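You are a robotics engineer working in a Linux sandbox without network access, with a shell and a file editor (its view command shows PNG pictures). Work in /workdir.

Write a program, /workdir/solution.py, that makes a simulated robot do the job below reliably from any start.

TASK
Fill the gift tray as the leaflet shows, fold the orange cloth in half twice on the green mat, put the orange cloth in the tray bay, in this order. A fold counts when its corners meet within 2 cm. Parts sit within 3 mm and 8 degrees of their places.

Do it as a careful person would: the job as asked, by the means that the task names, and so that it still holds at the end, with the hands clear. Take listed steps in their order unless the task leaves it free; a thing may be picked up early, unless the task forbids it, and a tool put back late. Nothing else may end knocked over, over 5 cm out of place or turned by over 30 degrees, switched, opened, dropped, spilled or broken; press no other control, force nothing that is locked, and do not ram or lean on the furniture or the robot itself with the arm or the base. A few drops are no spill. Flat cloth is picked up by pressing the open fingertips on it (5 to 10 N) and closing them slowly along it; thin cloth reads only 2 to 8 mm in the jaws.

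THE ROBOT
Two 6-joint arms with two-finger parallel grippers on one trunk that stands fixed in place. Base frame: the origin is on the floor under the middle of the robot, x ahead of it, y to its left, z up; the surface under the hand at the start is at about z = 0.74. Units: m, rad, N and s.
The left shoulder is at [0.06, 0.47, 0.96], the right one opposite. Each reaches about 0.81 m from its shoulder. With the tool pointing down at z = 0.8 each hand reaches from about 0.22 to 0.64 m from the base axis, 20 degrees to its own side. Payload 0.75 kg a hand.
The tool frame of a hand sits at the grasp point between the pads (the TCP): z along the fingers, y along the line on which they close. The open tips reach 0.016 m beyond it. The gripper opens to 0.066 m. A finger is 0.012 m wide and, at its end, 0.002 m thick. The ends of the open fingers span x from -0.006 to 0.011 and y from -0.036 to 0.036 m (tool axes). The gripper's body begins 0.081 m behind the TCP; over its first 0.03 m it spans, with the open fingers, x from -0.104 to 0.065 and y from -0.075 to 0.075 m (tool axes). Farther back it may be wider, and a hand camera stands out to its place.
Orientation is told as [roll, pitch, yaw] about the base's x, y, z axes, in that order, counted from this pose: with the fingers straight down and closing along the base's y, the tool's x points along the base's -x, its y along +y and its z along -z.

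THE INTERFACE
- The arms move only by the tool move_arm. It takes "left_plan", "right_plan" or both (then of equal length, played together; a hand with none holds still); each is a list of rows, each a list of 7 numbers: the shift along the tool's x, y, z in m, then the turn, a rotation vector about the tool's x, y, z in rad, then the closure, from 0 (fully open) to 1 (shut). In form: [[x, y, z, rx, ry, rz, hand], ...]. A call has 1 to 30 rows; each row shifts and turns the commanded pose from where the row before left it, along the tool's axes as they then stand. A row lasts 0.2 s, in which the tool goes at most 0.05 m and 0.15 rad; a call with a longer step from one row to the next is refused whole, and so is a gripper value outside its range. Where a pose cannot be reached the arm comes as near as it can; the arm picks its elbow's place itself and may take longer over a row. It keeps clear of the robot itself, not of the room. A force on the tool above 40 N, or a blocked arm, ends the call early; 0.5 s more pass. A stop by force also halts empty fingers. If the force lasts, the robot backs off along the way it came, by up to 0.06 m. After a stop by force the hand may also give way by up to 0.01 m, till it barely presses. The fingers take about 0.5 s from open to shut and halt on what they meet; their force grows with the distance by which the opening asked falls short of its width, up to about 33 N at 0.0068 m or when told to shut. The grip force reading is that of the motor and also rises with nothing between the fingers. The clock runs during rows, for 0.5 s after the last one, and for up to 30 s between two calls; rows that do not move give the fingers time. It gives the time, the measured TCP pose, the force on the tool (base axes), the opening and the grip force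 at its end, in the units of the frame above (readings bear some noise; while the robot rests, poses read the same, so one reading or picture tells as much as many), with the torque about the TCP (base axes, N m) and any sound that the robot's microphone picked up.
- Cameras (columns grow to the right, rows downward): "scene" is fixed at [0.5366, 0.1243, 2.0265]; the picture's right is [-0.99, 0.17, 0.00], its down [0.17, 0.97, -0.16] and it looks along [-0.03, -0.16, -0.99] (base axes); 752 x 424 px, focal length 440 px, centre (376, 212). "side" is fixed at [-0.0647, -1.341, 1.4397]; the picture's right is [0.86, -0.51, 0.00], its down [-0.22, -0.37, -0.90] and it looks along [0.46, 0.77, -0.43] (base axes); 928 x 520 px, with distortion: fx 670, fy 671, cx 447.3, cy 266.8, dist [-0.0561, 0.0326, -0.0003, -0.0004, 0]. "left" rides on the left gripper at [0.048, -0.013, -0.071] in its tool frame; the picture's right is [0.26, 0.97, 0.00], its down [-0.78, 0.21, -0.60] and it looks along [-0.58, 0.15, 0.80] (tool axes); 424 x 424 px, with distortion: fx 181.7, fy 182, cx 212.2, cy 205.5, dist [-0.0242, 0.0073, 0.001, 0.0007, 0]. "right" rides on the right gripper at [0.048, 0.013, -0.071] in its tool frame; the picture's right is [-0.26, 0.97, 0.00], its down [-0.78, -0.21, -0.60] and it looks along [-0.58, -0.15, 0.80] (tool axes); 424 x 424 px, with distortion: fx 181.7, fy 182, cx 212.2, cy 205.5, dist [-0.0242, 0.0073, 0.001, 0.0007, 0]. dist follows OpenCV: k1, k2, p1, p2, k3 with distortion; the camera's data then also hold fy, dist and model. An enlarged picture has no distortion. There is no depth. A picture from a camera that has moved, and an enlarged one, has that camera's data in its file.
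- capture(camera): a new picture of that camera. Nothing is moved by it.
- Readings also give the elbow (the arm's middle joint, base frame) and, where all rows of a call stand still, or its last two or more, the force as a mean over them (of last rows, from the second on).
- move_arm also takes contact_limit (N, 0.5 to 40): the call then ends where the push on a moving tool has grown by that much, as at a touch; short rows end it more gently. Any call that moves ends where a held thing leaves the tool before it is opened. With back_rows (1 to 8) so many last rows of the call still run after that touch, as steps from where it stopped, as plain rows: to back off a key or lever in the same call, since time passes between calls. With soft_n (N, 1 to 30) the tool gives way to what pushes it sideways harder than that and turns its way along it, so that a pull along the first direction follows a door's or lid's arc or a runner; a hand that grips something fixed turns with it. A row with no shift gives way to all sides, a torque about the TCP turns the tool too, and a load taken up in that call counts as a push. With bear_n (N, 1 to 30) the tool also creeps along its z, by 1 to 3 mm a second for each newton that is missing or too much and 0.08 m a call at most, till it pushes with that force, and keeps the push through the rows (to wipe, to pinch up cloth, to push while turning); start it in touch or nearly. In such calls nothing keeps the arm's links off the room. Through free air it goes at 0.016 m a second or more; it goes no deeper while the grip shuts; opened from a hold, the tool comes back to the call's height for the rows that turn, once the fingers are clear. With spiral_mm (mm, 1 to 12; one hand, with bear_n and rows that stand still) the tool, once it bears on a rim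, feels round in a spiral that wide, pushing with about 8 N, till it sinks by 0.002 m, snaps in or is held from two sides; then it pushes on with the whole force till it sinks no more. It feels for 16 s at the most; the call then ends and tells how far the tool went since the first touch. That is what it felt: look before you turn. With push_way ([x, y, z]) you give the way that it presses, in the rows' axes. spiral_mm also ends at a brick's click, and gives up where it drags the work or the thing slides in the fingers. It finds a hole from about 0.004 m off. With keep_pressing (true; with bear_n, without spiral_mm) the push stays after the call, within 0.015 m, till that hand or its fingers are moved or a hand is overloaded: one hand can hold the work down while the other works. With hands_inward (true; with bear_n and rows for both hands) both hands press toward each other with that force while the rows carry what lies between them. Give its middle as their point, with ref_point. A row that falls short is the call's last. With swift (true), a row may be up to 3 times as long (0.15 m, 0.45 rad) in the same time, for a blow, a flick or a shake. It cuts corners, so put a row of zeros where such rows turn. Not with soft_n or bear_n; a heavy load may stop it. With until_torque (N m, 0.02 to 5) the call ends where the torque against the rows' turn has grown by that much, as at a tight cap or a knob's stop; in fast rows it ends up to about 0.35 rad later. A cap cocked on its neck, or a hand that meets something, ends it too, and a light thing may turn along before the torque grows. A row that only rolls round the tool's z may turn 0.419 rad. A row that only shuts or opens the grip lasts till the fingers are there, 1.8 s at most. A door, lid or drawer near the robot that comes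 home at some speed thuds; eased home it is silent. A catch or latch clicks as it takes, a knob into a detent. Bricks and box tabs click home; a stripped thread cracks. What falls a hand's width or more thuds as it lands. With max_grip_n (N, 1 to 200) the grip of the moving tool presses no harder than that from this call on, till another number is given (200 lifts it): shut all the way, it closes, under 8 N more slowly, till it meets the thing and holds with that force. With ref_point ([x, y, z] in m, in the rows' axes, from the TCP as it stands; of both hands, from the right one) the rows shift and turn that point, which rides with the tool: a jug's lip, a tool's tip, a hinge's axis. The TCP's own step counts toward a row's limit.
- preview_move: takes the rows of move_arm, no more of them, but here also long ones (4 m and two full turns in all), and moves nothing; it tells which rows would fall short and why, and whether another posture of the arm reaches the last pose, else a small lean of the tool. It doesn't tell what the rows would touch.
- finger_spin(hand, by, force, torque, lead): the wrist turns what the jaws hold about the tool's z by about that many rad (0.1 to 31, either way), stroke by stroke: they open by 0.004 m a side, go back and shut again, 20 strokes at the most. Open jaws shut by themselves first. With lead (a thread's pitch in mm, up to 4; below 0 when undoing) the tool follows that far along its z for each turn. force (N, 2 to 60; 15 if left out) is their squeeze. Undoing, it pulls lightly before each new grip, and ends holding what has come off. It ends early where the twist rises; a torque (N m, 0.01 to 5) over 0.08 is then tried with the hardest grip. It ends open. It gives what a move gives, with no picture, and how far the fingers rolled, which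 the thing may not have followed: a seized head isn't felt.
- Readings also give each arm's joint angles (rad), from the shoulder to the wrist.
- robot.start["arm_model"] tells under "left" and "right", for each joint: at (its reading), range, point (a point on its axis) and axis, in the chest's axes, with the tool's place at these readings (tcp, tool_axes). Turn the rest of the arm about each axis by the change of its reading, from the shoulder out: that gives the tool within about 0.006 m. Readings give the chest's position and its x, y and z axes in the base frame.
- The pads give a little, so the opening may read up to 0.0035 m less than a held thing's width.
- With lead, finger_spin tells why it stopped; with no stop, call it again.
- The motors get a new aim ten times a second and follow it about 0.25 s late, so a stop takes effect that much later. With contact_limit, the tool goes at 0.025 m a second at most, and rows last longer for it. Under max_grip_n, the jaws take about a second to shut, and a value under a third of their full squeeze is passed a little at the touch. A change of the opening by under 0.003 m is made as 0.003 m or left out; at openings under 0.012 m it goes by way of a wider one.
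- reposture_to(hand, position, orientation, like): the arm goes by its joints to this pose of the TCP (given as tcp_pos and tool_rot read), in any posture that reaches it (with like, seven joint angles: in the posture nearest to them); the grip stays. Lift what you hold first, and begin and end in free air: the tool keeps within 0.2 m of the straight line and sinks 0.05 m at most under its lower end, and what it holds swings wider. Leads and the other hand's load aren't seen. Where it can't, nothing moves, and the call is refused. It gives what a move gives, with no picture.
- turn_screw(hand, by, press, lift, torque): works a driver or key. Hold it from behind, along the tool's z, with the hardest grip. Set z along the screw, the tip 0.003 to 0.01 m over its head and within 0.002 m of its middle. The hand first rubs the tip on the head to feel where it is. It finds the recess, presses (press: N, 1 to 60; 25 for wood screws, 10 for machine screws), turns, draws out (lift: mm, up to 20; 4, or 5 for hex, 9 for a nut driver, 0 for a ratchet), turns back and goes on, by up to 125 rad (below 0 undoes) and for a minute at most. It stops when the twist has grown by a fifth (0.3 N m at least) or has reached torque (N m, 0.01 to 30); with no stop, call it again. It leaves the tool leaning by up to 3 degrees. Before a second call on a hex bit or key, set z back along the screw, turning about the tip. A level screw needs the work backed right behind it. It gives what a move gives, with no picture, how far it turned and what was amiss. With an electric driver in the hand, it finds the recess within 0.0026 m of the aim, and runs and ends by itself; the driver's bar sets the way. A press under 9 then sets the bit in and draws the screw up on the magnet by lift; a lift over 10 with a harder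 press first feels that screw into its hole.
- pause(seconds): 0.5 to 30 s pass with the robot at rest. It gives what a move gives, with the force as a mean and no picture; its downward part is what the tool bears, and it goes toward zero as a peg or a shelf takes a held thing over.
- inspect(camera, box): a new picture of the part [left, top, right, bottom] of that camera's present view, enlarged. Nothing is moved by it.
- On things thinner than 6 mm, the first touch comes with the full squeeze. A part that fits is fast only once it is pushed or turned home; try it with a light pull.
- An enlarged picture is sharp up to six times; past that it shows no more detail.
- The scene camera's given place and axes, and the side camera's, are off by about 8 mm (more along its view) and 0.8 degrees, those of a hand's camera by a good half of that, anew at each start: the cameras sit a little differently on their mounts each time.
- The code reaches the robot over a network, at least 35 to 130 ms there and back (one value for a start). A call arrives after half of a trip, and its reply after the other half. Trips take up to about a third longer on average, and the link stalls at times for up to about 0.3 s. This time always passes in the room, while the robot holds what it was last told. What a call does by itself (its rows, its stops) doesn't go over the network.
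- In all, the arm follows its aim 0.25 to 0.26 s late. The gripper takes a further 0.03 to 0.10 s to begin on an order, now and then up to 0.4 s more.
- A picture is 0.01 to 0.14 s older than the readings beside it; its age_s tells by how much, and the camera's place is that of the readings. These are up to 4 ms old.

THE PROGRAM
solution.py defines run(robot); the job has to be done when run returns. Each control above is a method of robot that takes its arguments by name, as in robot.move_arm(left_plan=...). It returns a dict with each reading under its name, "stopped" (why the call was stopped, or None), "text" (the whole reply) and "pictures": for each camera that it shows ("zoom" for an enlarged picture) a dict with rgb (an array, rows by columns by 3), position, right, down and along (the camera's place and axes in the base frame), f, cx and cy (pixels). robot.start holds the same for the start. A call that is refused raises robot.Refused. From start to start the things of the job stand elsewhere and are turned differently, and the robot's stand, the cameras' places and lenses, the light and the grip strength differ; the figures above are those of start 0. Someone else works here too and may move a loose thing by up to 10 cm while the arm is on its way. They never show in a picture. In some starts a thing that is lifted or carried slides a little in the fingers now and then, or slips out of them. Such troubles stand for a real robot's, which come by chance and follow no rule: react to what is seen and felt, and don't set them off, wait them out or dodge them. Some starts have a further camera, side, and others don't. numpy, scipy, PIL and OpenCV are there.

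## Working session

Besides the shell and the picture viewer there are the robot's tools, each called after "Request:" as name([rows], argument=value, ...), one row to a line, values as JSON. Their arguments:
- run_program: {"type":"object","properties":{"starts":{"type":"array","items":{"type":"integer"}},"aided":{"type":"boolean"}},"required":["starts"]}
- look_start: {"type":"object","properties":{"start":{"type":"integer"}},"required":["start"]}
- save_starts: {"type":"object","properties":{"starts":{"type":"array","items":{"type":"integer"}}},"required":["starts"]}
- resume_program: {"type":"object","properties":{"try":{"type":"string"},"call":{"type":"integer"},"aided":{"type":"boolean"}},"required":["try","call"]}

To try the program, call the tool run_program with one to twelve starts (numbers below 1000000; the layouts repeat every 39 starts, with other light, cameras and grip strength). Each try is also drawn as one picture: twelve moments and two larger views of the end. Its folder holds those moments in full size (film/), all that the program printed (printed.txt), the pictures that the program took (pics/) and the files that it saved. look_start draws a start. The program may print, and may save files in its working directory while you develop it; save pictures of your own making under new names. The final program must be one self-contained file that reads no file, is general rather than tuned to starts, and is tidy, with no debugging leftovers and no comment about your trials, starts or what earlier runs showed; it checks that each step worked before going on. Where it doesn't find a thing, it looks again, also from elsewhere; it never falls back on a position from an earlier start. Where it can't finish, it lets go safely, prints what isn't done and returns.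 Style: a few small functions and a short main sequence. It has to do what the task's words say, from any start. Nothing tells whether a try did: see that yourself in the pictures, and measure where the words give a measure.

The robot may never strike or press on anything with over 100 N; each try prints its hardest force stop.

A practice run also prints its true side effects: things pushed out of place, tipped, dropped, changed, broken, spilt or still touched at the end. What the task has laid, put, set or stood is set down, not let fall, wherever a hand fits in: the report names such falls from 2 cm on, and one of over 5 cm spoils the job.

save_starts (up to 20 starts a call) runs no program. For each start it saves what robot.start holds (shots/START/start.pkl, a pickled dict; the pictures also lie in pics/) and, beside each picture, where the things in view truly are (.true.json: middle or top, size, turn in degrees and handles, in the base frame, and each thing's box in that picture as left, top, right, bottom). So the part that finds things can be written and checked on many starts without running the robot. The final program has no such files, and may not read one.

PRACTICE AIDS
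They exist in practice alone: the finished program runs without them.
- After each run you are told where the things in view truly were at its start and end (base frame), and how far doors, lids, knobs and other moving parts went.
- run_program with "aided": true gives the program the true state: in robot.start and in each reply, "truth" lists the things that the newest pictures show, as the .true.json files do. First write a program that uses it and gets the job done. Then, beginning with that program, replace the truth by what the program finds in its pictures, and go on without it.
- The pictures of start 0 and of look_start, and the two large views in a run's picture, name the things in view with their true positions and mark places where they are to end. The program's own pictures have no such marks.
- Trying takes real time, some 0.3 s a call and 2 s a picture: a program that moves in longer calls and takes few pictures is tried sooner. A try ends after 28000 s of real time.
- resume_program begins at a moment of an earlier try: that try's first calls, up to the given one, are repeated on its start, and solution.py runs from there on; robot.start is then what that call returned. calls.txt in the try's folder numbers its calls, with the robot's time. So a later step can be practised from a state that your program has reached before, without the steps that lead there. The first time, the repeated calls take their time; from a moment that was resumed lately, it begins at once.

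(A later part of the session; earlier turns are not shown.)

```bash
cd /workdir; cat src/f_cloth.py; cat src/g_main.py
```

```text
# ---------------------------------------------------------------- seeing the cloth

# Corners and edge middles, from the near left corner round by the right: the edge middles are odd.
RING = np.array([(-1, 1), (-1, 0), (-1, -1), (0, -1), (1, -1), (1, 0), (1, 1), (0, 1)])


def find_cloth(bench):
    """The cloth's outline on the mat, from above."""
    view, chart = bench.from_above((0.15, -0.25), (0.8, 0.55), 0.002)
    free = bench.on_mat(chart.points, 0.005) & (bench.beyond_tray(chart.points) > 0.015)
    points = chart.largest(is_warm(chart.rgb) & free, 0.03, 0.01)
    if len(points) < 2000:
        raise Trouble("the cloth was not found on the mat")
    x, y, yaw, *half = rectangle_round(points)
    sheet = Sheet(bench.belief, (x, y, yaw), RING * half, [0.004, 0.004, 0.02], 0.006)
    fit = Fit(bench.belief, view, bench.overhead, [*sheet.hems, bench.tray, bench.mat], [bench.tray])
    fit.keep()
    cv2.imwrite('fit%03d.jpg' % ROBOT.n, draw(view, fit))  #D
    return sheet


def frame(sheet, belief):
    """The middle of the sheet's corners, its yaw, and its axes ahead and to the left."""
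    corners = sheet.points(belief)[::2]
    ahead = unit(corners[2:].sum(0) - corners[:2].sum(0))
    return corners.mean(0), np.arctan2(ahead[1], ahead[0]), ahead, np.cross(UP, ahead)


def corner_from_above(bench, guess, way, reach=0.05):
    """The cloth's corner near guess that points this way, seen from above on the level of guess."""
    _, chart = bench.from_above(guess[:2] - reach, guess[:2] + reach, 0.0007, guess[2])
    points = chart.largest(is_warm(chart.rgb) & (bench.beyond_tray(chart.points) > 0.005), 0.002)
    if len(points) < 300:
        raise Trouble("a corner of the cloth was not found")
    return points[np.argmax(points @ way)]


def sharpen(bench, arm, corner, way, rays):
    """Adds the hand camera's ray to the cloth's corner that points this way. Gives the point nearest to all rays."""
    chart = Chart(arm.look(), arm.pose(bench.belief), corner - 0.07, corner + 0.07, 0.001, corner[2])
    points = chart.largest(is_warm(chart.rgb) & (bench.beyond_tray(chart.points) > 0.002), 0.003)
    if len(points) > 150:
        point = points[np.argmax(points @ way)]
        if chart.seen[np.linalg.norm(chart.points - point, axis=-1) < 0.005].all() and abs(point - corner).max() < 0.06:
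            rays.append((point, np.eye(3) - np.outer(*[unit(point - chart.eye)] * 2)))
    terms = [*rays, (corner, 0.01 * np.eye(3))]
    return np.linalg.solve(sum(across for _, across in terms), sum(across @ point for point, across in terms))


# ---------------------------------------------------------------- the first fold

# Laying the hanging cloth down: how far the hands have come, their height, and their lean ahead in degrees.
LAYING = [(0, 0.146, -20), (0.03, 0.13, -20), (0.075, 0.113, -20), (0.125, 0.085, -15), (0.175, 0.035, -10),
          (0.205, 0.006, 0)]
CREASE_AT = np.array([0.47, 0.05, 0])


def leaning(point, yaw=0.0, ahead=0.0, left=0.0):
    """The tool's pose with the fingertips at point, turned by yaw, then pointing ahead and to the left by degrees."""
    lean = pose(point, (left * DEG, 0, 0)) @ pose(rotvec=(0, -ahead * DEG, 0))
    return lean @ tool_pose((0, 0, 0), yaw * DEG) @ inv(TIP)


def reaching(arm, point, yaw, heading=None, ahead=0.0, most=0.58):
    """The pose nearest to this one in which the arm reaches point, by leaning along heading or from the shoulder."""
    heading = np.arctan2(*(point - arm.shoulder)[1::-1]) if heading is None else heading
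    for tilt in np.arange(45) * DEG:
        T = pose(point, tilt * np.array([np.sin(heading), -np.cos(heading), 0])) @ leaning((0, 0, 0), yaw / DEG, ahead)
        if arm.stretch(T) < most:
            break
    return T


def raised(goals, height):
    return {arm: shifted(goal, UP * height) for arm, goal in goals.items()}


def has_cloth(*arms):
    return all(0.0007 < arm.opening < 0.009 for arm in arms)


def let_go(bench, *arms):
    work_jaws(arms, 0.02, 1)
    bench.park(*arms)


def hover(bench, goals, sheet, opening):
    """Brings the hands over the poses that goals() gives. Tells whether they see the sheet where it was."""
    together(raised(goals(), 0.09), closure=1 - opening / JAWS, step=0.04)
    return all(len(set(bench.sight(arm, sheet.hems)) & set(sheet.hems)) < 3 for arm in goals())


def press_and_close(goals, opening, force, rows):
    together(raised(goals, 0.012), step=0.015)
    together(raised(goals, 0.002), step=0.004)
    play({arm: arm.still([arm.closure] * 3) for arm in goals}, bear_n=force)
    work_jaws(goals, opening, rows, bear_n=force)


def crease(bench):
    """Gathers a crease across the middle of the cloth, so that both hands can take it by its ends."""
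    arm, sheet = bench.left, find_cloth(bench)

    def middle():
        centre, yaw, _, left = frame(sheet, bench.belief)
        return {arm: reaching(arm, centre + 0.02 * left, yaw - 90 * DEG, yaw - 90 * DEG)}

    arm.go(tool_pose(frame(sheet, bench.belief)[0] + (-0.1, 0.17, 0.2), -30 * DEG), step=0.045)
    bench.sight(arm, sheet.hems)
    in_place = hover(bench, middle, sheet, 0.05)
    log('+ flat', in_place, *[mm(d[:2]) for d in sheet.points(bench.belief)[::2] - corners()])  #D
    if in_place:
        press_and_close(middle(), 0.008, 4, 6)
        together(raised(middle(), 0.012), step=0.005)
        work_jaws([arm], 0.03, 2)
    bench.park(arm)
    return in_place


def take_by_crease(bench):
    """Pinches the middles of the left and right edges. Gives how much cloth lies between the hands, and how the
    right hand had to turn from its usual hold to reach."""
    sheet = find_cloth(bench)

    def ends():
        points, (_, yaw, ahead, left) = sheet.points(bench.belief), frame(sheet, bench.belief)
        spots = [points[i] + ahead * (ahead @ ((points[i - 1] + points[(i + 1) % 8]) / 2 - points[i])) + inward * left
                 for i, inward in ((7, -0.022), (3, 0.022))]
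        return {bench.left: reaching(bench.left, spots[0], yaw - 90 * DEG, yaw - 90 * DEG),
                bench.right: tip_pose(spots[1], yaw + 90 * DEG, 28 * DEG) @ awry}

    for share in np.linspace(0, 1, 11):
        awry = inv(tip_pose((0, 0, 0), 0, 28 * DEG)) @ tip_pose((0, 0, 0), -28 * DEG * share, 40 * DEG)
        if bench.right.stretch(ends()[bench.right]) < 0.585:
            break
    if hover(bench, ends, sheet, 0.042):
        log('+ creased', share, *[mm(d[:2]) for d in sheet.points(bench.belief)[::2] - corners()])  #D
        press_and_close(ends(), 0, 2, 8)
        if max(arm.opening for arm in bench.arms) > 0.006:
            work_jaws(bench.arms, 0, 4, bear_n=2)
        if has_cloth(*bench.arms):
            points, left = sheet.points(bench.belief), frame(sheet, bench.belief)[3]
            return CLOTH - (points[7] - bench.left.tip()) @ left - (bench.right.tip() - points[3]) @ left, awry
    log('* no pinch', [a.opening for a in bench.arms])  #D
    let_go(bench, *bench.arms)


def lay_down(bench, span, awry):
    """Lifts the cloth by its crease and lays it down doubled, the crease on its far side. The right hand holds on."""
    way = bench.left.tip() - bench.right.tip()
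    start, yaw = (bench.left.tip() + bench.right.tip()) / 2, np.arctan2(-way[0], way[1])

    def hands(centre, height, ahead=0.0, yaw=0.0):
        centre, half = np.r_[centre[:2], TABLE + height], (span / 2 - 0.002) * np.array([-np.sin(yaw), np.cos(yaw), 0])
        return {bench.left: reaching(bench.left, centre + half, yaw - 90 * DEG, None, ahead),
                bench.right: reaching(bench.right, centre - half, yaw + 90 * DEG, None, ahead) @ awry}

    back = CREASE_AT - (LAYING[-1][0], 0, 0)
    together(hands(start, 0.06, 0, yaw), hands((start + back) / 2, 0.19, 0, yaw), hands(back, 0.19, -20), step=0.02)
    together(*[hands(back + (s, 0, 0), height, ahead) for s, height, ahead in LAYING], step=0.012)
    if not has_cloth(*bench.arms):
        raise Trouble("the cloth slipped from the fingers")
    let_go(bench, bench.left)
    pairs(bench, 'FOLD1 %.3f' % span)  #D


# ---------------------------------------------------------------- the second fold

# The left hand's way round to the cloth's near side: its y, and its roll and pitch in degrees.
COMING_ROUND = [(0.35, -80, 0), (0.25, -145, 0), (0.12, -205, 15), (0.02, -235, 30)]
# Curling the cloth's right end up like a page: how far the right hand has come to the left, its height and its leans.
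CURLING = [(0.004, 0.035, 4, -8), (0.02, 0.056, 5, -15), (0.042, 0.082, 6, -15), (0.052, 0.091, 8, -15),
           (0.061, 0.1, 9, -14), (0.069, 0.108, 10, -13)]


def headed(point, heading, roll, pitch):
    return pose(point, UP * heading * DEG) @ leaning((0, 0, 0), roll, pitch)


def come_round(arm, way):
    together(*[{arm: headed((0.3, y, 0.96), -10, roll, pitch)} for y, roll, pitch in way], step=0.045)


def low_finger(point, opening=0.05):
    """The left hand's pose on the near side, one finger over the other, with the tip of the lower one at point."""
    return headed(point, -10, 110, 46) @ pose((0, -opening / 2, 0))


def raised_corner(bench, corner):
    """Where the doubled cloth's near right corner is, as the left hand's camera shows it from three places."""
    arm, rays = bench.left, []
    for shift in ((-0.04, 0.1, 0.045), (-0.03, 0.04, 0.06), (-0.03, 0, 0.018)):
        arm.go(low_finger(corner + shift), 1 - 0.05 / JAWS, step=0.025)
        if not rays:
            bench.sight(arm)
        corner = sharpen(bench, arm, corner, (-1, -1, 0), rays)
    C = corners() + UP * TABLE  #D
    log('+ tri', len(rays), mm(corner - C[2]), 'C2', mm(C[2] - UP * TABLE), 'C1', mm(C[1] - C[2]))  #D
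    return np.maximum(corner, (0.3, -0.15, TABLE))


def scoop(arm, corner, opening=0.05):
    """Slides a finger under the raised corner and takes both its layers. Tells whether the hand has them."""
    grip = corner + (0.017, 0.009, 0.008)
    under = np.r_[grip[:2] - (0, 0.005), max(corner[2] - 0.026, TABLE + 0.006)]
    together({arm: low_finger(under - (0.035, 0, 0))}, {arm: low_finger(under)}, step=0.008)
    shares = np.r_[np.linspace(0.1, 1, 10), 1, 1]
    arm.follow([low_finger(under + (grip - under) * t, opening * (1 - t)) for t in shares],
               1 - opening * (1 - shares) / JAWS)
    if has_cloth(arm):
        return True
    arm.go(low_finger(grip + (-0.05, 0, 0.01)), step=0.01)
    return False


def take_corner(bench, awry):
    """The right hand curls its end up till the left one can take the corner. Then it lays the end down and lets go."""
    left, right = bench.arms
    end = np.r_[right.tip()[:2], TABLE]
    curls = [{right: leaning(end + (-0.15 * height, y, height), 90, *leans) @ awry} for y, height, *leans in CURLING]
    corner = end + (-0.12, -0.02, 0.025)
    come_round(left, COMING_ROUND)
    together(*curls[:2], step=0.012)
    for curl in curls[2:]:
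        together(curl, step=0.012)
        corner = raised_corner(bench, corner)
        if (corner[2] > TABLE + 0.022 or curl is curls[-1]) and scoop(left, corner):
            break
    else:
        raise Trouble("the doubled cloth's corner could not be taken")
    ear(bench, 'shut')  #D
    together({left: headed((left.tip()[0] - 0.004, end[1] - 0.02, TABLE + 0.03), -10, 102, 46),
              right: leaning(end + (0, -0.002, 0.02), 93, 3, -8) @ awry}, step=0.01)
    let_go(bench, right)


def flap(corner, heading, angle):
    """The left hand's pose with the cloth's right half turned up by angle. The half rolls over as a cone."""
    rise, apex = max(np.sin(angle * DEG), 0), pose((0.03, 0.003 - CLOTH / 2, 0))
    hinge = pose(rotvec=-UP * 35 * DEG * rise ** (0.7 if angle < 90 else 2))[:3, 0]
    flat = leaning((0.007, 0.022 - CLOTH, 0), 90, 90 - 46 * np.cos(angle * DEG))
    slack = 0.012 * rise * np.cross(hinge, UP) + UP * 0.016 * abs(np.cos(angle * DEG))
    return pose(corner, UP * heading) @ shifted(apex @ pose(rotvec=-hinge * angle * DEG) @ inv(apex) @ flat, slack)


def turn_over(bench):
    """The left hand turns the right half over and brings its corner onto the lower one. Gives where that is."""
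    left = bench.left
    corner = corner_from_above(bench, np.r_[left.tip()[:2] + (-0.01, 0.31), TABLE], (-1, 1, 0), 0.09)
    heading, rays = np.arctan2(*(corner - left.tip() + (0.005, 0.016, 0))[1::-1]) - 90 * DEG, []
    C = corners(); log('+ alone hd %.1f' % (heading / DEG), 'K-tip', mm(C[1] + UP * TABLE - left.tip()), mm(C[2] + UP * TABLE - left.tip()), 'J', mm((corner - C[3])[:2]), mm(C[0] - C[3]), mm(C[3][:2])); J0 = corner  #D
    left.go(flap(corner, heading, 20), step=0.01)
    for first, last in ((20, 134), (134, 158), (158, 170)):
        left.follow([flap(corner, heading, angle) for angle in [*range(first + 3, last + 1, 3), last]])
        corner = sharpen(bench, left, corner, (-1, 1, 0), rays)
        log('+ J', len(rays), mm(corner - J0))  #D
    left.go(shifted(flap(corner, heading, 180), (0.012, 0.016, -0.007)), step=0.005)
    four(bench, 'turned')  #D
    if not has_cloth(left):
        raise Trouble("the cloth slipped from the fingers")
    return corner


def slide_out(arm, opening=0.036):
    """Lifts the upper finger and draws the lower one out from under the corner."""
    T = arm.true()
    way, tip, rise = unit(T[:3, 2] * (1, 1, 0)), arm.tip(), T[:3, 1] * np.sign(T[2, 1]) * opening / 2 + UP * 0.002
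    shares = np.linspace(0, 1, 7)
    arm.follow([shifted(T, rise * share) for share in [*shares[1:], 1]], 1 - shares * opening / JAWS)
    T = pose(tip - 0.028 * way, 10 * DEG * np.cross(UP, way)) @ pose(rise - tip) @ T
    together({arm: shifted(T, UP * 0.004)}, {arm: shifted(T, UP * 0.05)}, step=0.01)


def pat(bench, corner):
    """The left hand presses the folded cloth's corners down with its fingertips and goes away."""
    def at(height):
        return {bench.left: leaning(corner + (0.012, -0.018, height))}

    together({bench.left: headed(corner + UP * 0.08, 0, -60, 10)}, step=0.04)
    together(at(0.06), closure=1 - 0.02 / JAWS, step=0.04)
    together(at(0.025), at(0), step=0.008)
    together(at(0.03), step=0.008)
    bench.park(bench.left)


def attempt(what, step, *arguments):
    """Repeats a step till it tells that it worked, and gives what it told."""
    for _ in range(4):
        if result := step(*arguments):
            return result
    raise Trouble(what)


def fold_cloth(bench):
    attempt("the cloth was not where it had been seen", crease, bench)
    span, awry = attempt("the cloth could not be picked up", take_by_crease, bench)
    lay_down(bench, span, awry)
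    bench.awry = awry; cp(bench, 'fold1')  #D
    take_corner(bench, awry)
    corner = turn_over(bench)
    slide_out(bench.left)
    four(bench, 'out')  #D
    pat(bench, corner)
    four(bench, 'FOLD2'); bench.from_above((.24, -.04), (.56, .26), .01)  #D
    cp(bench, 'fold2')  #D


# ---------------------------------------------------------------- into the bay

def take_by_fold(bench, opening=0.045, roll=40):
    """The right hand takes the folded cloth round its last fold. Gives the way from the fingers to the cloth's middle."""
    arm, sheet = bench.right, find_cloth(bench)
    points = sheet.points(bench.belief)
    if np.linalg.norm(points[:4] - points[4:], axis=1)[1::2].max() > CLOTH / 2 + 0.04:
        raise Trouble("the cloth does not lie folded twice")
    pin = np.r_[points[:, 0].mean(), points[3, 1:]] + (0.005, 0.02, 0.001)

    def jaws(width, height=0.0):
        return leaning(pin + width / 2 * np.array([0, -np.cos(roll * DEG), np.sin(roll * DEG)]) + UP * height, 0, 0, roll)

    arm.go(jaws(opening, 0.1), 1 - opening / JAWS, step=0.04)
    bench.sight(arm)
    arm.follow(between(arm.true(), jaws(opening, 0.02), 0.015) + between(jaws(opening, 0.02), jaws(opening), 0.004))
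    widths = np.r_[np.linspace(opening, 0, 12)[1:], 0, 0]
    arm.follow([jaws(width) for width in widths], 1 - widths / JAWS)
    if has_cloth(arm):
        return [frame(sheet, bench.belief)[0] - pin]
    let_go(bench, arm)


def draw_into_bay(bench, middle):
    """Draws the folded cloth over the tray's rim, its corners trailing, and lets go of it in the bay."""
    arm = bench.right
    rim = carry(bench.where(bench.tray), (BAY_X - middle[0], TRAY_Y, 0))
    way = [(0.03, 0.068, 35), (-0.1, 0.068, 30), (-0.15, 0.03, 30), (-0.181, 0.009, 30)]
    arm.go(shifted(arm.true(), (0, -0.01, 0.067)), step=0.008)
    together(*[{arm: leaning(rim + (0, y, height), 0, 10, roll)} for y, height, roll in way], step=0.012)
    work_jaws([arm], 0.02, 1)
    together({arm: shifted(arm.true(), (0, -0.012, 0.012))}, {arm: shifted(arm.true(), (0, -0.012, 0.06))}, step=0.01)
    bench.park(arm)
    four(bench, 'BAY')  #D


def lies_in_bay(bench):
    middle = carry(bench.where(bench.tray), (BAY_X, 0, FLOOR))
    _, chart = bench.from_above(middle[:2] - 0.16, middle[:2] + (0.105, 0.2), 0.001, middle[2])
    points = chart.points[chart.cleaned(is_vivid(chart.rgb) & ~is_crimson(chart.rgb), 0.012) > 0]
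    return len(points) > 8000 and bench.beyond_tray(points).max() < 0


def stow_cloth(bench):
    draw_into_bay(bench, *attempt("the folded cloth could not be picked up", take_by_fold, bench))
    if not lies_in_bay(bench):
        raise Trouble("the cloth does not lie in the bay")


# ---------------------------------------------------------------- the job

def withdraw(bench):
    """Sets down whatever the hands hold and takes them away."""
    for part in bench.known():
        if part.carrier is bench.right.fingers and holds(bench.right, part):
            put_back(bench, part)
    for arm in filter(has_cloth, bench.arms):
        arm.go(shifted(arm.true(), UP * min(TABLE + 0.03 - arm.tip()[2], 0)), step=0.01)
        work_jaws([arm], 0.03, 2)
    if bench.left.q[5] < -120 * DEG:
        bench.left.go(shifted(bench.left.true(), UP * 0.1))
        come_round(bench.left, COMING_ROUND[::-1])
    bench.park(*bench.arms)


def run(robot):
    bench = begin(robot)  #D
    try:
        bench.park(*bench.arms)
        bench.survey()
        fill_tray(bench)
        fold_cloth(bench)
        stow_cloth(bench)
    except (Trouble, robot.Refused) as trouble:
        print("Not done:", trouble)
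        withdraw(bench)
    tray_state(bench); stars(False)  #D
```

```bash
cd /workdir; grep -n "measure" src/*.py | head; ls runs | tail -20; for s in 4 27 29; do echo == $s; grep -n -i -E "pinch|ridge|crease" runs/168_start$s/printed.txt | cut -c1-260 | head -30; done
```

```text
src/a_geom.py:354:    def measure(self, names, miss, sigma):
167_start14
167_start16
167_start18
167_start19
167_start22
167_start23
167_start25
167_start9
168_start14
168_start19
168_start2
168_start25
168_start27
168_start28
168_start29
168_start3
168_start4
168_start5
168_start6
168_start8
== 4
== 27
== 29
```

```bash
cd /workdir; ls runs/168_start4 runs/168_start4/* | head -70; for s in 4 27 29 3 8; do echo == $s; grep -a -i -E "pinch|flat|creased|FOLD1" runs/168_start$s/*.txt | cut -c1-260 | head -30; done; sed -n 345,372p src/a_geom.py
```

```text
runs/168_start4/calls.txt
runs/168_start4/cp_112.pkl
runs/168_start4/cp_134.pkl
runs/168_start4/cp_155.pkl
runs/168_start4/cp_180.pkl
runs/168_start4/cp_240.pkl
runs/168_start4/cp_281.pkl
runs/168_start4/cp_32.pkl
runs/168_start4/cp_61.pkl
runs/168_start4/cp_7.pkl
runs/168_start4/cp_87.pkl
runs/168_start4/film.png
runs/168_start4/fit005.jpg
runs/168_start4/fit007.jpg
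runs/168_start4/fit009.jpg
runs/168_start4/fit011.jpg
runs/168_start4/fit013.jpg
runs/168_start4/fit015.jpg
runs/168_start4/fit017.jpg
runs/168_start4/fit021.jpg
runs/168_start4/fit023.jpg
runs/168_start4/fit025.jpg
runs/168_start4/fit027.jpg
runs/168_start4/fit029.jpg
runs/168_start4/fit032.jpg
runs/168_start4/fit034.jpg
runs/168_start4/fit036.jpg
runs/168_start4/fit038.jpg
runs/168_start4/fit040.jpg
runs/168_start4/fit044.jpg
runs/168_start4/fit046.jpg
runs/168_start4/fit048.jpg
runs/168_start4/fit050.jpg
runs/168_start4/fit052.jpg
runs/168_start4/fit054.jpg
runs/168_start4/fit056.jpg
runs/168_start4/fit058.jpg
runs/168_start4/fit061.jpg
runs/168_start4/fit064.jpg
runs/168_start4/fit066.jpg
runs/168_start4/fit068.jpg
runs/168_start4/fit070.jpg
runs/168_start4/fit074.jpg
runs/168_start4/fit076.jpg
runs/168_start4/fit078.jpg
runs/168_start4/fit080.jpg
runs/168_start4/fit082.jpg
runs/168_start4/fit084.jpg
runs/168_start4/fit087.jpg
runs/168_start4/fit089.jpg
runs/168_start4/fit091.jpg
runs/168_start4/fit093.jpg
runs/168_start4/fit097.jpg
runs/168_start4/fit099.jpg
runs/168_start4/fit101.jpg
runs/168_start4/fit103.jpg
runs/168_start4/fit105.jpg
runs/168_start4/fit107.jpg
runs/168_start4/fit109.jpg
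runs/168_start4/fit112.jpg
runs/168_start4/fit115.jpg
runs/168_start4/fit117.jpg
runs/168_start4/fit119.jpg
runs/168_start4/fit123.jpg
runs/168_start4/fit125.jpg
runs/168_start4/fit127.jpg
runs/168_start4/fit129.jpg
runs/168_start4/fit131.jpg
runs/168_start4/fit134.jpg
runs/168_start4/fit136.jpg
== 4
runs/168_start4/log.txt:186 + flat True (-3,3) (-2,2) (-1,3) (-1,4)
runs/168_start4/log.txt:198 + creased 0.2 (-1,5) (-2,1) (-1,2) (-1,4)
runs/168_start4/log.txt:202 * no pinch [0.0, 0.0018]
runs/168_start4/log.txt:209 + creased 0.1 (-2,4) (-1,1) (-1,1) (0,4)
runs/168_start4/log.txt:213 * no pinch [0.0, 0.0018]
runs/168_start4/log.txt:220 + creased 0.30000000000000004 (-2,5) (-2,2) (0,2) (-1,3)
runs/168_start4/log.txt:224 * no pinch [0.0, 0.0018]
runs/168_start4/log.txt:231 + creased 0.1 (-2,6) (-35,1) (-1,1) (0,4)
runs/168_start4/log.txt:240 * FOLD1 0.291 right (379,-126,1) (32,1,1) left (374,208,1) (19,-9,1) w [0.0198, 0.0018]
runs/168_start4/log.txt:240 checkpoint fold1
== 27
runs/168_start27/log.txt:249 + flat True (-2,2) (-3,1) (-3,0) (-2,0)
runs/168_start27/log.txt:261 + creased 0.0 (-1,3) (-4,2) (-3,0) (-2,0)
runs/168_start27/log.txt:265 * no pinch [0.0, 0.0017]
runs/168_start27/log.txt:272 + creased 0.0 (-3,3) (-4,1) (-3,-1) (-1,0)
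runs/168_start27/log.txt:276 * no pinch [0.0, 0.0019]
runs/168_start27/log.txt:283 + creased 0.0 (-2,2) (-38,-6) (-2,-1) (-1,0)
runs/168_start27/log.txt:292 * FOLD1 0.289 right (372,-124,0) (39,-5,0) left (358,211,1) (7,-10,1) w [0.0197, 0.0014]
runs/168_start27/log.txt:292 checkpoint fold1
== 29
runs/168_start29/log.txt:174 + flat True (-1,-1) (-1,-2) (-1,-3) (0,-1)
runs/168_start29/log.txt:186 + creased 0.0 (1,0) (0,-3) (1,-3) (1,-2)
runs/168_start29/log.txt:190 * no pinch [0.0, 0.002]
runs/168_start29/log.txt:197 + creased 0.0 (0,0) (0,-2) (0,-3) (2,-1)
runs/168_start29/log.txt:201 * no pinch [0.002, 0.0]
runs/168_start29/log.txt:208 + creased 0.0 (0,-1) (1,-2) (1,-5) (2,-2)
runs/168_start29/log.txt:217 * FOLD1 0.287 right (352,-116,1) (-3,9,1) left (360,220,0) (2,11,0) w [0.02, 0.0016]
runs/168_start29/log.txt:217 checkpoint fold1
== 3
runs/168_start3/log.txt:173 + flat True (4,1) (4,0) (4,-1) (5,-1)
runs/168_start3/log.txt:185 + creased 0.0 (5,2) (4,-1) (4,-1) (3,-1)
runs/168_start3/log.txt:194 * FOLD1 0.286 right (332,-123,1) (-3,8,1) left (320,212,1) (9,12,1) w [0.0196, 0.0018]
runs/168_start3/log.txt:194 checkpoint fold1
== 8
runs/168_start8/log.txt:196 + flat True (-2,-1) (1,-1) (0,2) (-4,2)
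runs/168_start8/log.txt:208 + creased 0.0 (-2,-1) (0,-2) (-1,2) (-6,3)
runs/168_start8/log.txt:217 * FOLD1 0.291 right (327,-114,1) (0,13,1) left (332,222,2) (20,13,4) w [0.0204, 0.0016]
runs/168_start8/log.txt:217 checkpoint fold1
    def modes(self, names):
        """Columns by which all numbers move for independent unit errors in the named ones."""
        rows = np.concatenate([self.slots[n] for n in dict.fromkeys(names)])
        root = np.linalg.cholesky(self.cov[np.ix_(rows, rows)] + 1e-14 * np.eye(len(rows)))
        return np.linalg.solve(root, self.cov[rows]).T

    def shifted(self, change):
        return {name: self[name] + change[slot] for name, slot in self.slots.items()}

    def measure(self, names, miss, sigma):
        """Learns that miss(state), which depends on the named numbers, is zero within sigma."""
        modes = self.modes(names)
        slopes = np.array([miss(self.shifted(1e-3 * mode)) - miss(self) for mode in modes.T]) / 1e-3
        shared, total = modes @ slopes, slopes @ slopes + sigma ** 2
        self.update(self.shifted(-shared * miss(self) / total))
        self.cov -= np.outer(shared, shared) / total


class Outline:
    """Points along the visible edges of some bodies, and how their pixels move with the modes."""

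    def __init__(self, view, camera, bodies, covers, belief, modes, e):
        def placed(e):
            state = belief.shifted(modes @ e)
            to_camera = inv(camera.pose(state))
            return [to_camera @ b.pose(state) for b in bodies]

        state = belief.shifted(modes @ e)
```

```bash
cd /workdir; cat src/b_arm.py; cat src/d_bench.py
```

```text
# ---------------------------------------------------------------- arms

JOINTS = [0, 1, 3, 4, 5, 6]
# Half the way by which each joint's command can move before friction lets the joint follow,
# and how that and the joint's droop grow for each metre that the wrist is out from the shoulder.
PLAY = np.array([0.14, 0, 0.38, 0.25, 0.3, 0.2]) * DEG
MORE_PLAY, DROOP = np.outer((1.57, 2.5), np.eye(6)[1]) * DEG
SAG = np.array([0.0012] * 3 + [0.3 * DEG] * 3)
JAWS, REACH = 0.066, 0.597


def between(start, goal, step=0.03, count=1):
    """Tool poses that take the fingertips straight to goal and ease into it. Only short turns pass the back."""
    a, b = stance(start), stance(goal)
    if np.linalg.norm(six(inv(start) @ goal)[3:]) < 80 * DEG:
        b[3] = np.unwrap([a[3], b[3]])[1]
    steps = max(np.linalg.norm((b - a)[:3]) / step, np.linalg.norm((b - a)[3:]) / 0.12)
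    shares = np.linspace(0, 1, int(max(count, np.ceil(steps))) + 1)[1:]
    eased = np.r_[shares[:-1], 1 - shares[0] / 3, 1] if step > 0.02 else shares
    return [tip_pose(s[:3], *s[3:]) for s in a + eased[:, None] * (b - a)]


class Arm:
    """One arm with its hand and camera. Goals are true poses; the belief holds how the readings err."""

    def __init__(self, robot, belief, side):
        self.robot, self.belief, self.side = robot, belief, side
        model, chest = robot.start["arm_model"][side], np.array(robot.start["chest position"])
        self.rest, self.limits = np.array(model["at"])[JOINTS], np.array(model["range"])[JOINTS]
        self.pivots, self.axes = np.array(model["point"])[JOINTS] + chest, unit(np.array(model["axis"])[JOINTS])
        self.home = pose(model["tcp"] + chest, Rotation.from_matrix(np.transpose(model["tool_axes"])).as_rotvec())
        self.shoulder = self.pivots[1]
        self.keys = [f"{side} {what}" for what in ("joints", "tool", "sag", "mount", "base")]
        belief.reset(self.keys[0], 0, np.array([1, 1, 1, 2.5, 2.5, 2.5]) * DEG)
        belief.reset(self.keys[1], 0, [0.002] * 3 + [0.4 * DEG] * 3)
        belief.reset(self.keys[2], 0, SAG)
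        belief.reset(self.keys[3], 0, [0.005] * 3 + [0.4 * DEG] * 3)
        belief.reset(self.keys[4], 0, [0.004, 0.004, 0.003])
        self.fingers = Fingers(self)
        self.q, self.slack, self.closure = self.rest, np.zeros(6), 0.0
        self.read(robot.start)
        self.aim = self.q
        self.mount = inv(self.forward(self.q)[0]) @ View(robot.start["pictures"][side]).stated

    def forward(self, q):
        """The tool's pose and Jacobian at these joint angles."""
        T, pivots, axes = np.eye(4), [], []
        for pivot, axis, angle in zip(self.pivots, self.axes, q - self.rest):
            pivots.append(carry(T, pivot))
            axes.append(T[:3, :3] @ axis)
            turn = pose(rotvec=axis * angle)
            turn[:3, 3] = pivot - turn[:3, :3] @ pivot
            T = T @ turn
        T = T @ self.home
        return T, np.hstack([np.cross(axes, T[:3, 3] - pivots), axes]).T

    def solve(self, goal, q):
        for _ in range(25):
            T, J = self.forward(q)
            miss = np.r_[goal[:3, 3] - T[:3, 3], cv2.Rodrigues(goal[:3, :3] @ T[:3, :3].T)[0].ravel()]
            if abs(miss).max() < 1e-5:
                break
            step = np.linalg.solve(J.T @ J + 1e-6 * np.eye(6), J.T @ miss)
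            q = np.clip(q + step / max(1, abs(step).max() / 0.4), *self.limits.T)
        return q

    def comfortable(self, T):
        """Joint angles from which solve finds the elbow-up posture for T."""
        heading = np.arctan2(*(self.wrist(T) - self.shoulder)[1::-1])
        return np.array([heading, 0.45, 1.5, 0, 1.2, heading - stance(T)[3]])

    def wrist(self, T):
        return carry(T @ inv(self.home), self.pivots[4])

    def stretch(self, T):
        """How far the wrist is from the shoulder with the tool at T."""
        return np.linalg.norm(self.wrist(T) - self.shoulder)

    def reach(self, T):
        return np.hypot(*(self.wrist(T) - self.shoulder)[:2])

    def true(self, state=None):
        joints, tool, sag, _, base = ((state or self.belief)[k] for k in self.keys)
        return shifted(self.forward(self.q + joints)[0] @ nudge(tool + sag), base)

    def tip(self):
        return (self.true() @ TIP)[:3, 3]

    def pose(self, state):
        """Where the hand's camera truly is."""
        return self.true(state) @ self.mount @ nudge(state[self.keys[3]])

    def read(self, reply):
        self.reading = position, (roll, pitch, yaw) = [list(reply[f"{self.side}_{k}"]) for k in ("tcp_pos", "tool_rot")]
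        self.arrive(tool_pose(position, yaw, -pitch, roll), np.array(reply[f"{self.side}_joint angles"])[JOINTS])
        self.opening = reply[f"{self.side}_grip_width"]

    def arrive(self, reading, near):
        before, self.q = self.q, self.solve(reading, near)
        self.belief.fade(self.keys[2], np.exp(-np.linalg.norm(self.q - before) / 0.7), SAG)

    def look(self, box=None):
        if box is None:
            view = View(self.robot.capture(camera=self.side)["pictures"][self.side])
        else:
            view = View(self.robot.inspect(camera=self.side, box=[int(v) for v in box])["pictures"]["zoom"])
        self.arrive(view.stated @ inv(self.mount), self.q)
        return view

    def rows(self, path, closures):
        """Rows that lead the true tool along the path, each joint's command ahead by its play."""
        joints, tool, sag, _, base = (self.belief[k] for k in self.keys)
        q, aim, rows = self.q, self.forward(self.aim)[0], []
        bias = self.aim - self.q - self.slack + DROOP * self.reach(self.true())
        for goal, closure in zip(path, np.broadcast_to(closures, len(path))):
            goal = shifted(goal, -base) @ inv(nudge(tool + sag))
            goal = shifted(goal, -max(self.stretch(goal) - REACH, 0) * unit(self.wrist(goal) - self.shoulder))
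            before, q = q, self.solve(goal, q + joints) - joints
            loose = PLAY + MORE_PLAY * self.reach(goal)
            self.slack = np.clip(self.slack + 6 * (q - before), -loose, loose)
            self.aim = q + bias + self.slack - DROOP * self.reach(goal)
            row = six(inv(aim) @ self.forward(self.aim)[0])
            row /= max(1, np.linalg.norm(row[:3]) / 0.049, np.linalg.norm(row[3:]) / 0.148)
            aim = aim @ nudge(row)
            rows.append([*map(float, row), float(closure)])
        self.aim, self.closure = self.solve(aim, self.aim), rows[-1][6]
        return rows

    def still(self, closures):
        """Rows that only work the jaws."""
        self.closure = float(closures[-1])
        return [[0.0] * 6 + [float(c)] for c in closures]

    def go(self, goal, closure=None, step=0.03, **options):
        return self.follow(between(self.true(), goal, step), closure, **options)

    def follow(self, path, closure=None, **options):
        return play({self: self.rows(path, self.closure if closure is None else closure)}, **options)

    def untangle(self):
        """Turns the wrist back if it has gone over to its other side. The hand has to be in free air."""
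        if self.q[4] < 0:
            T = self.forward(self.q)[0]
            like = np.insert(self.solve(T, self.comfortable(T)), 2, 0)
            self.read(self.robot.reposture_to(hand=self.side, position=self.reading[0], orientation=self.reading[1],
                                              like=like.tolist()))
            self.aim, self.slack = self.q, np.zeros(6)
            log('* untangled', np.round(self.q / DEG))  #D

    def come_down(self, goal):
        """Backs off and comes down on the goal with a run-up in every joint, as they stick and jump from rest."""
        tip = (goal @ TIP)[:3, 3]
        out = unit((tip - self.shoulder) * (1, 1, 0))
        lean = (2.5 * np.cross(out, UP) + 1.5 * out) * DEG
        self.follow([pose(tip + UP * 0.01 * share, lean * share) @ pose(-tip) @ goal for share in (1, 1, 0.5, 0, 0, 0)])


def play(plans, **options):
    """Plays the rows of one or both arms. Tells whether all of them ran."""
    arms = list(plans)
    for first in range(0, len(plans[arms[0]]), 30):
        reply = arms[0].robot.move_arm(**{f"{a.side}_plan": plans[a][first:first + 30] for a in arms}, **options)
        cut_short = bool(reply["stopped"]) or "out of reach" in reply["text"]
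        for arm in arms:
            arm.read(reply)
            if cut_short or "bear_n" in options:
                arm.aim, arm.slack = arm.q, np.zeros(6)
        if cut_short:
            return False
    return True


def together(*ways, closure=None, step=0.03):
    """Takes arms along their ways in step with each other. Each way maps the arms to their next poses."""
    paths = {arm: [arm.true()] for arm in ways[0]}
    for way in ways:
        count = max(len(between(paths[arm][-1], way[arm], step)) for arm in paths)
        for arm, path in paths.items():
            path += between(path[-1], way[arm], step, count)
    return play({arm: arm.rows(path[1:], arm.closure if closure is None else closure) for arm, path in paths.items()})


def work_jaws(arms, opening, rows=3, **options):
    """Opens or shuts the jaws of arms at rest."""
    return play({arm: arm.still(np.linspace(arm.closure, 1 - opening / JAWS, rows + 1)[1:]) for arm in arms}, **options)


class Overhead:
    """The fixed camera above the table."""
    keys = ["scene"]

    def __init__(self, robot, belief):
        self.robot, self.first = robot, View(robot.start["pictures"]["scene"])
        belief.reset("scene", 0, [0.008, 0.008, 0.016] + [0.8 * DEG] * 3)

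    def pose(self, state):
        return self.first.stated @ nudge(state["scene"])

    def look(self, box=None):
        if box is None:
            return View(self.robot.capture(camera="scene")["pictures"]["scene"])
        return View(self.robot.inspect(camera="scene", box=[int(v) for v in box])["pictures"]["zoom"])


def box_round(view, camera, points, margin=4):
    """The part of the camera's view that holds these points."""
    pixels = view.project(carry(inv(camera), points))
    low = np.clip(pixels.min(0) - margin, 0, view.size - 24)
    return np.r_[low, np.clip(pixels.max(0) + margin, low + 24, view.size)]


# ---------------------------------------------------------------- the table and all that is on it

PARKED = {"left": tool_pose((0.25, 0.45, 1.0), -30 * DEG), "right": tool_pose((0.24, -0.62, 1.0))}
ON_TABLE = [0.05, 0.05, 1e-4, 1e-3, 1e-3]


class Trouble(Exception):
    """A step that could not be done."""


class Bench:
    """The robot, what it believes, and its ways of looking."""

    def __init__(self, robot):
        self.robot, self.belief = robot, Belief()
        self.left, self.right = self.arms = [Arm(robot, self.belief, side) for side in ("left", "right")]
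        self.overhead = Overhead(robot, self.belief)
        self.tray, self.mat = Tray(), Oblong("mat", PALE, 0)
        self.parts = {name: Part(name) for name in PROFILES}
        self.leaflet, self.doubted = None, set()
        for arm in self.arms:
            Fit(self.belief, View(robot.start["pictures"][arm.side]), arm, [arm.fingers]).keep()

    def where(self, body):
        return body.pose(self.belief)

    def known(self):
        return [part for part in self.parts.values() if part.seat is not None]

    def on_mat(self, points, margin):
        x, y, yaw, *half = self.belief["mat"]
        return (abs(carry(inv(pose((x, y, 0), UP * yaw)), points)[..., :2]) < np.array(half) - margin).all(-1)

    def beyond_tray(self, points):
        """How far the points lie outside the tray, seen from straight above."""
        return (abs(carry(inv(self.where(self.tray)), points)[..., :2]) - (TRAY_X, TRAY_Y)).max(-1)

    def park(self, *arms):
        together({arm: shifted(arm.true(), UP * max(TABLE + 0.17 - arm.tip()[2], 0)) for arm in arms},
                 {arm: PARKED[arm.side] for arm in arms}, step=0.045)
        for arm in arms:
            arm.untangle()

    def from_above(self, low, high, step, level=TABLE):
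        """An enlarged overhead view of this stretch of the table, and its chart."""
        camera = self.overhead.pose(self.belief)
        corners = [(x, y, level) for x in (low[0], high[0]) for y in (low[1], high[1])]
        view = self.overhead.look(box_round(self.overhead.first, camera, corners))
        return view, Chart(view, camera, low, high, step, level)

    def survey(self, wider=0.0):
        """Finds the tray, the mat, the leaflet and the loose parts from above."""
        view = self.overhead.look()
        chart = Chart(view, self.overhead.pose(self.belief), (0.15, -0.85), (1.0, 0.85), 0.004)
        lining = chart.largest(is_crimson(chart.rgb), 0.036, 0.012)
        green = chart.largest(is_green(chart.rgb) | is_vivid(chart.rgb), 0.02, 0.012)
        if min(len(lining), len(green)) < 200:
            raise Trouble("the tray and the mat were not found")
        if "mat" not in self.belief:
            alike = chart.cleaned(is_green(chart.rgb) & (np.linalg.norm(chart.tints(), axis=-1) < 0.15), 0.028)
            green = np.vstack([green, chart.points[alike > 0]])
            self.belief.reset("mat", rectangle_round(green), [0.05, 0.05, 0.1, 0.02, 0.02])
        if "tray" not in self.belief or Fit(self.belief, view, self.overhead, [self.tray]).support[self.tray] < 0.45:
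            self.belief.reset("tray", rectangle_round(lining)[:3], [0.05, 0.05, 0.1])
        Fit(self.belief, view, self.overhead, [self.tray, self.mat], [self.tray], search=0).keep()
        self.find_leaflet(chart)
        if any(part.carrier is None for part in self.parts.values()):
            y = self.belief["tray"][1]
            self.find_parts(self.overhead, *self.from_above((0.19, y - 0.15 - wider), (0.75, y + 0.42 + wider), 0.0015))

    def find_leaflet(self, chart):
        """Notes the near edge of the leaflet's foot as x for each y."""
        pale = (np.linalg.norm(chart.tints() - TINTS["candle"], axis=-1) < 0.3) & self.on_mat(chart.points, 0.015)
        card = chart.largest(pale & (chart.points[..., 0] > self.belief["tray"][0] + 0.18), 0.02, 0.03)
        ys = np.arange(-0.9, 0.9, 0.01)
        self.leaflet = ys, np.array([card[abs(card[:, 1] - y) < 0.03, 0].min(initial=1.0) for y in ys])

    def find_parts(self, camera, view, chart):
        loose = [part for part in self.parts.values() if part.carrier is None]
        found = spot_parts(chart, loose, [self.where(p)[:3, 3] for p in self.known() if p.carrier is not None])
        for part in loose:
            part.seat = None
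        for part, point in found.items():
            in_bay = (abs(carry(inv(self.where(self.tray)), point)[:2] - (BAY_X, 0)) < TRAY_Y).all()
            part.put(self.belief, None, pose(point + UP * FLOOR * in_bay), ON_TABLE)
        bodies = self.known() + [self.tray]
        Fit(self.belief, view, camera, bodies + [self.mat], bodies, search=0).keep()

    def sight(self, arm, hems=()):
        """Looks through the hand's camera and refines all that it sees. Gives the bodies that are not as believed."""
        view = arm.look()
        solid = [self.tray, arm.fingers] + self.known()
        bodies = [*solid, *hems, self.mat]
        fit = Fit(self.belief, view, arm, bodies, solid)
        amiss = [b for b in bodies if fit.counts[b] > 15 and fit.support[b] < 0.35 and b not in (self.mat, arm.fingers)]
        if amiss:
            fit = Fit(self.belief, view, arm, [b for b in bodies if b not in amiss], solid)
        fit.keep()
        self.last = view, fit  #D
        return amiss
```

```bash
cd /workdir; sed -n '180,236p' runs/168_start4/calls.txt | cut -c1-220; ls runs/168_start4/ | grep -v fit | head -40; ls runs/168_start4/pics | tail -60 | tr '\n' ' '; ls runs/168_start4 | grep -E "fit(18|19|2[0-3])" | tr '\n' ' '; awk '$1>=180 && $1<=232' runs/168_start4/log.txt | cut -c1-250 | head -70
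```

```text
180 259.0 s move_arm
181 259.1 s inspect
182 260.7 s move_arm
183 260.8 s capture
184 264.5 s move_arm
185 264.6 s capture
186 265.3 s capture
187 267.1 s move_arm
188 268.5 s move_arm
189 269.7 s move_arm
190 272.5 s move_arm
191 274.0 s move_arm
192 275.2 s move_arm
193 279.4 s move_arm
194 279.4 s inspect
195 284.7 s move_arm
196 284.8 s capture
197 285.5 s capture
198 286.2 s capture
199 288.0 s move_arm
200 289.4 s move_arm
201 290.6 s move_arm
202 308.6 s move_arm
203 310.4 s move_arm
204 316.2 s move_arm
205 316.3 s inspect
206 321.6 s move_arm
207 321.7 s capture
208 322.4 s capture
209 323.1 s capture
210 324.7 s move_arm
211 325.9 s move_arm
212 327.1 s move_arm
213 332.0 s move_arm
214 333.4 s move_arm
215 339.3 s move_arm
216 339.4 s inspect
217 344.6 s move_arm
218 344.7 s capture
219 345.5 s capture
220 346.2 s capture
221 348.5 s move_arm
222 349.8 s move_arm
223 351.0 s move_arm
224 358.2 s move_arm
225 359.6 s move_arm
226 365.5 s move_arm
227 365.6 s inspect
228 370.9 s move_arm
229 370.9 s capture
230 371.7 s capture
231 373.0 s capture
232 374.8 s move_arm
233 376.2 s move_arm
234 377.4 s move_arm
235 386.2 s move_arm
236 391.1 s move_arm
calls.txt
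cp_112.pkl
cp_134.pkl
cp_155.pkl
cp_180.pkl
cp_240.pkl
cp_281.pkl
cp_32.pkl
cp_61.pkl
cp_7.pkl
cp_87.pkl
film
film.png
log.txt
pics
printed.txt
solution.py
248_zoom.json 248_zoom.png 251_left.json 251_left.png 252_right.json 252_right.png 253_scene.json 253_scene.png 261_zoom.json 261_zoom.png 263_left.json 263_left.png 264_right.json 264_right.png 265_scene.json 265_scene.png 275_scene.json 275_scene.png 281_left.json 281_left.png 282_left.json 282_left.png 284_left.json 284_left.png 285_left.json 285_left.png 287_left.json 287_left.png 288_scene.json 288_scene.png 291_scene.json 291_scene.png 295_zoom.json 295_zoom.png 296_scene.json 296_scene.png 300_left.json 300_left.png 302_left.json 302_left.png 304_left.json 304_left.png 306_scene.json 306_scene.png 309_scene.json 309_scene.png 315_scene.json 315_scene.png 316_zoom.json 316_zoom.png 317_zoom.json 317_zoom.png 319_right.json 319_right.png 329_scene.json 329_scene.png 330_zoom.json 330_zoom.png 331_scene.json 331_scene.png fit181.jpg fit183.jpg fit185.jpg fit194.jpg fit196.jpg fit197.jpg fit205.jpg fit207.jpg fit208.jpg fit216.jpg fit218.jpg fit219.jpg fit227.jpg fit229.jpg fit230.jpg 180 checkpoint filled
183 sight l fing1.0(188) h01.0(50) h11.0(24) h41.0(25) h50.9(26) h61.0(23) h71.0(46) mat0.8(102) d [ 3.8  1.8 -2.2] [-2.7 -0.8 -2.6] tip [339.6 434.9 926.2] 
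185 sight l tray0.6(221) fing1.0(179) stand0.6(18) blue ja0.9(20) green j0.9(14) bell0.7(33) candles1.0(5) candle0.8(14) stick0.8(16) h01.0(4) h11.0(16) h21.0(21) h31.0(31) h41.0(10) h50.4(34) mat0.4(35) d [-3.2 -1.6  2.6] [-0.1  0.2  0.1] tip [448.6
186 + flat True (-3,3) (-2,2) (-1,3) (-1,4)
196 sight l tray0.8(176) fing1.0(175) stand0.6(19) blue ja0.8(16) green j0.8(12) bell0.7(28) candles0.7(3) candle0.8(12) stick0.7(16) h01.0(26) h21.0(19) h31.0(31) h41.0(2) h51.0(26) h61.0(68) h70.4(78) mat0.5(28) d [ 1.9 -0.5  0.1] [-0.2  0.3  0.1] 
197 sight r fing1.0(174) h00.6(17) h11.0(48) h31.0(49) h41.0(50) h50.6(12) h61.0(25) h70.8(10) mat1.0(106) d [-0.2 -0.3 -0.5] [ 0.   0.3 -0.1] tip [435.1 131.6 839.6] 
198 + creased 0.2 (-1,5) (-2,1) (-1,2) (-1,4)
202 * no pinch [0.0, 0.0018]
207 sight l tray0.8(175) fing1.0(175) stand0.5(18) blue ja0.9(16) green j1.0(12) bell0.6(28) candles1.0(3) candle0.7(12) stick0.7(16) h01.0(38) h20.9(20) h31.0(27) h41.0(7) h51.0(25) h61.0(60) h70.7(73) mat0.4(29) d [ 1.2 -1.3  0.1] [-0.2  0.2  0. ] 
208 sight r fing1.0(174) h00.7(19) h11.0(47) h20.4(16) h30.7(71) h41.0(55) h51.0(4) h61.0(24) h70.7(6) mat1.0(82) d [-0.   0.  -0.8] [ 0.   0.5 -0. ] tip [438.8 120.4 823.6] 
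209 + creased 0.1 (-2,4) (-1,1) (-1,1) (0,4)
213 * no pinch [0.0, 0.0018]
218 sight l tray0.8(164) fing1.0(175) stand0.5(20) blue ja0.7(15) green j0.6(5) bell0.6(25) candle1.0(3) stick0.7(14) h01.0(34) h20.9(19) h31.0(25) h41.0(11) h51.0(23) h60.9(54) h70.8(67) mat0.5(27) d [ 1.2 -0.8  0. ] [-0.2  0.1  0. ] tip [465.7 408.
219 sight r fing1.0(169) h00.8(23) h11.0(42) h30.8(77) h41.0(64) h51.0(8) h60.9(24) h71.0(5) mat1.0(81) d [-0.3  0.  -0.9] [0.  0.3 0.1] tip [448.7 122.6 828.2] 
220 + creased 0.30000000000000004 (-2,5) (-2,2) (0,2) (-1,3)
224 * no pinch [0.0, 0.0018]
229 sight l tray0.8(170) fing1.0(175) stand0.6(20) blue ja0.7(18) green j0.9(12) bell0.7(30) candles0.7(3) candle0.9(12) stick0.7(15) h01.0(37) h20.9(18) h30.9(21) h41.0(15) h51.0(25) h60.9(48) h70.4(70) mat0.4(26) d [ 1.4 -0.7  0.1] [-0.1  0.   0.1]
230 sight r fing1.0(187) h00.6(14) h20.7(12) h30.6(48) h41.0(55) h51.0(9) h61.0(17) h70.6(11) mat1.0(77) d [ 0.1  0.2 -0.8] [-0.2  0.4 -0.2] tip [421.3 128.6 832.4] AMISS ['h1']
231 + creased 0.1 (-2,6) (-35,1) (-1,1) (0,4)
```

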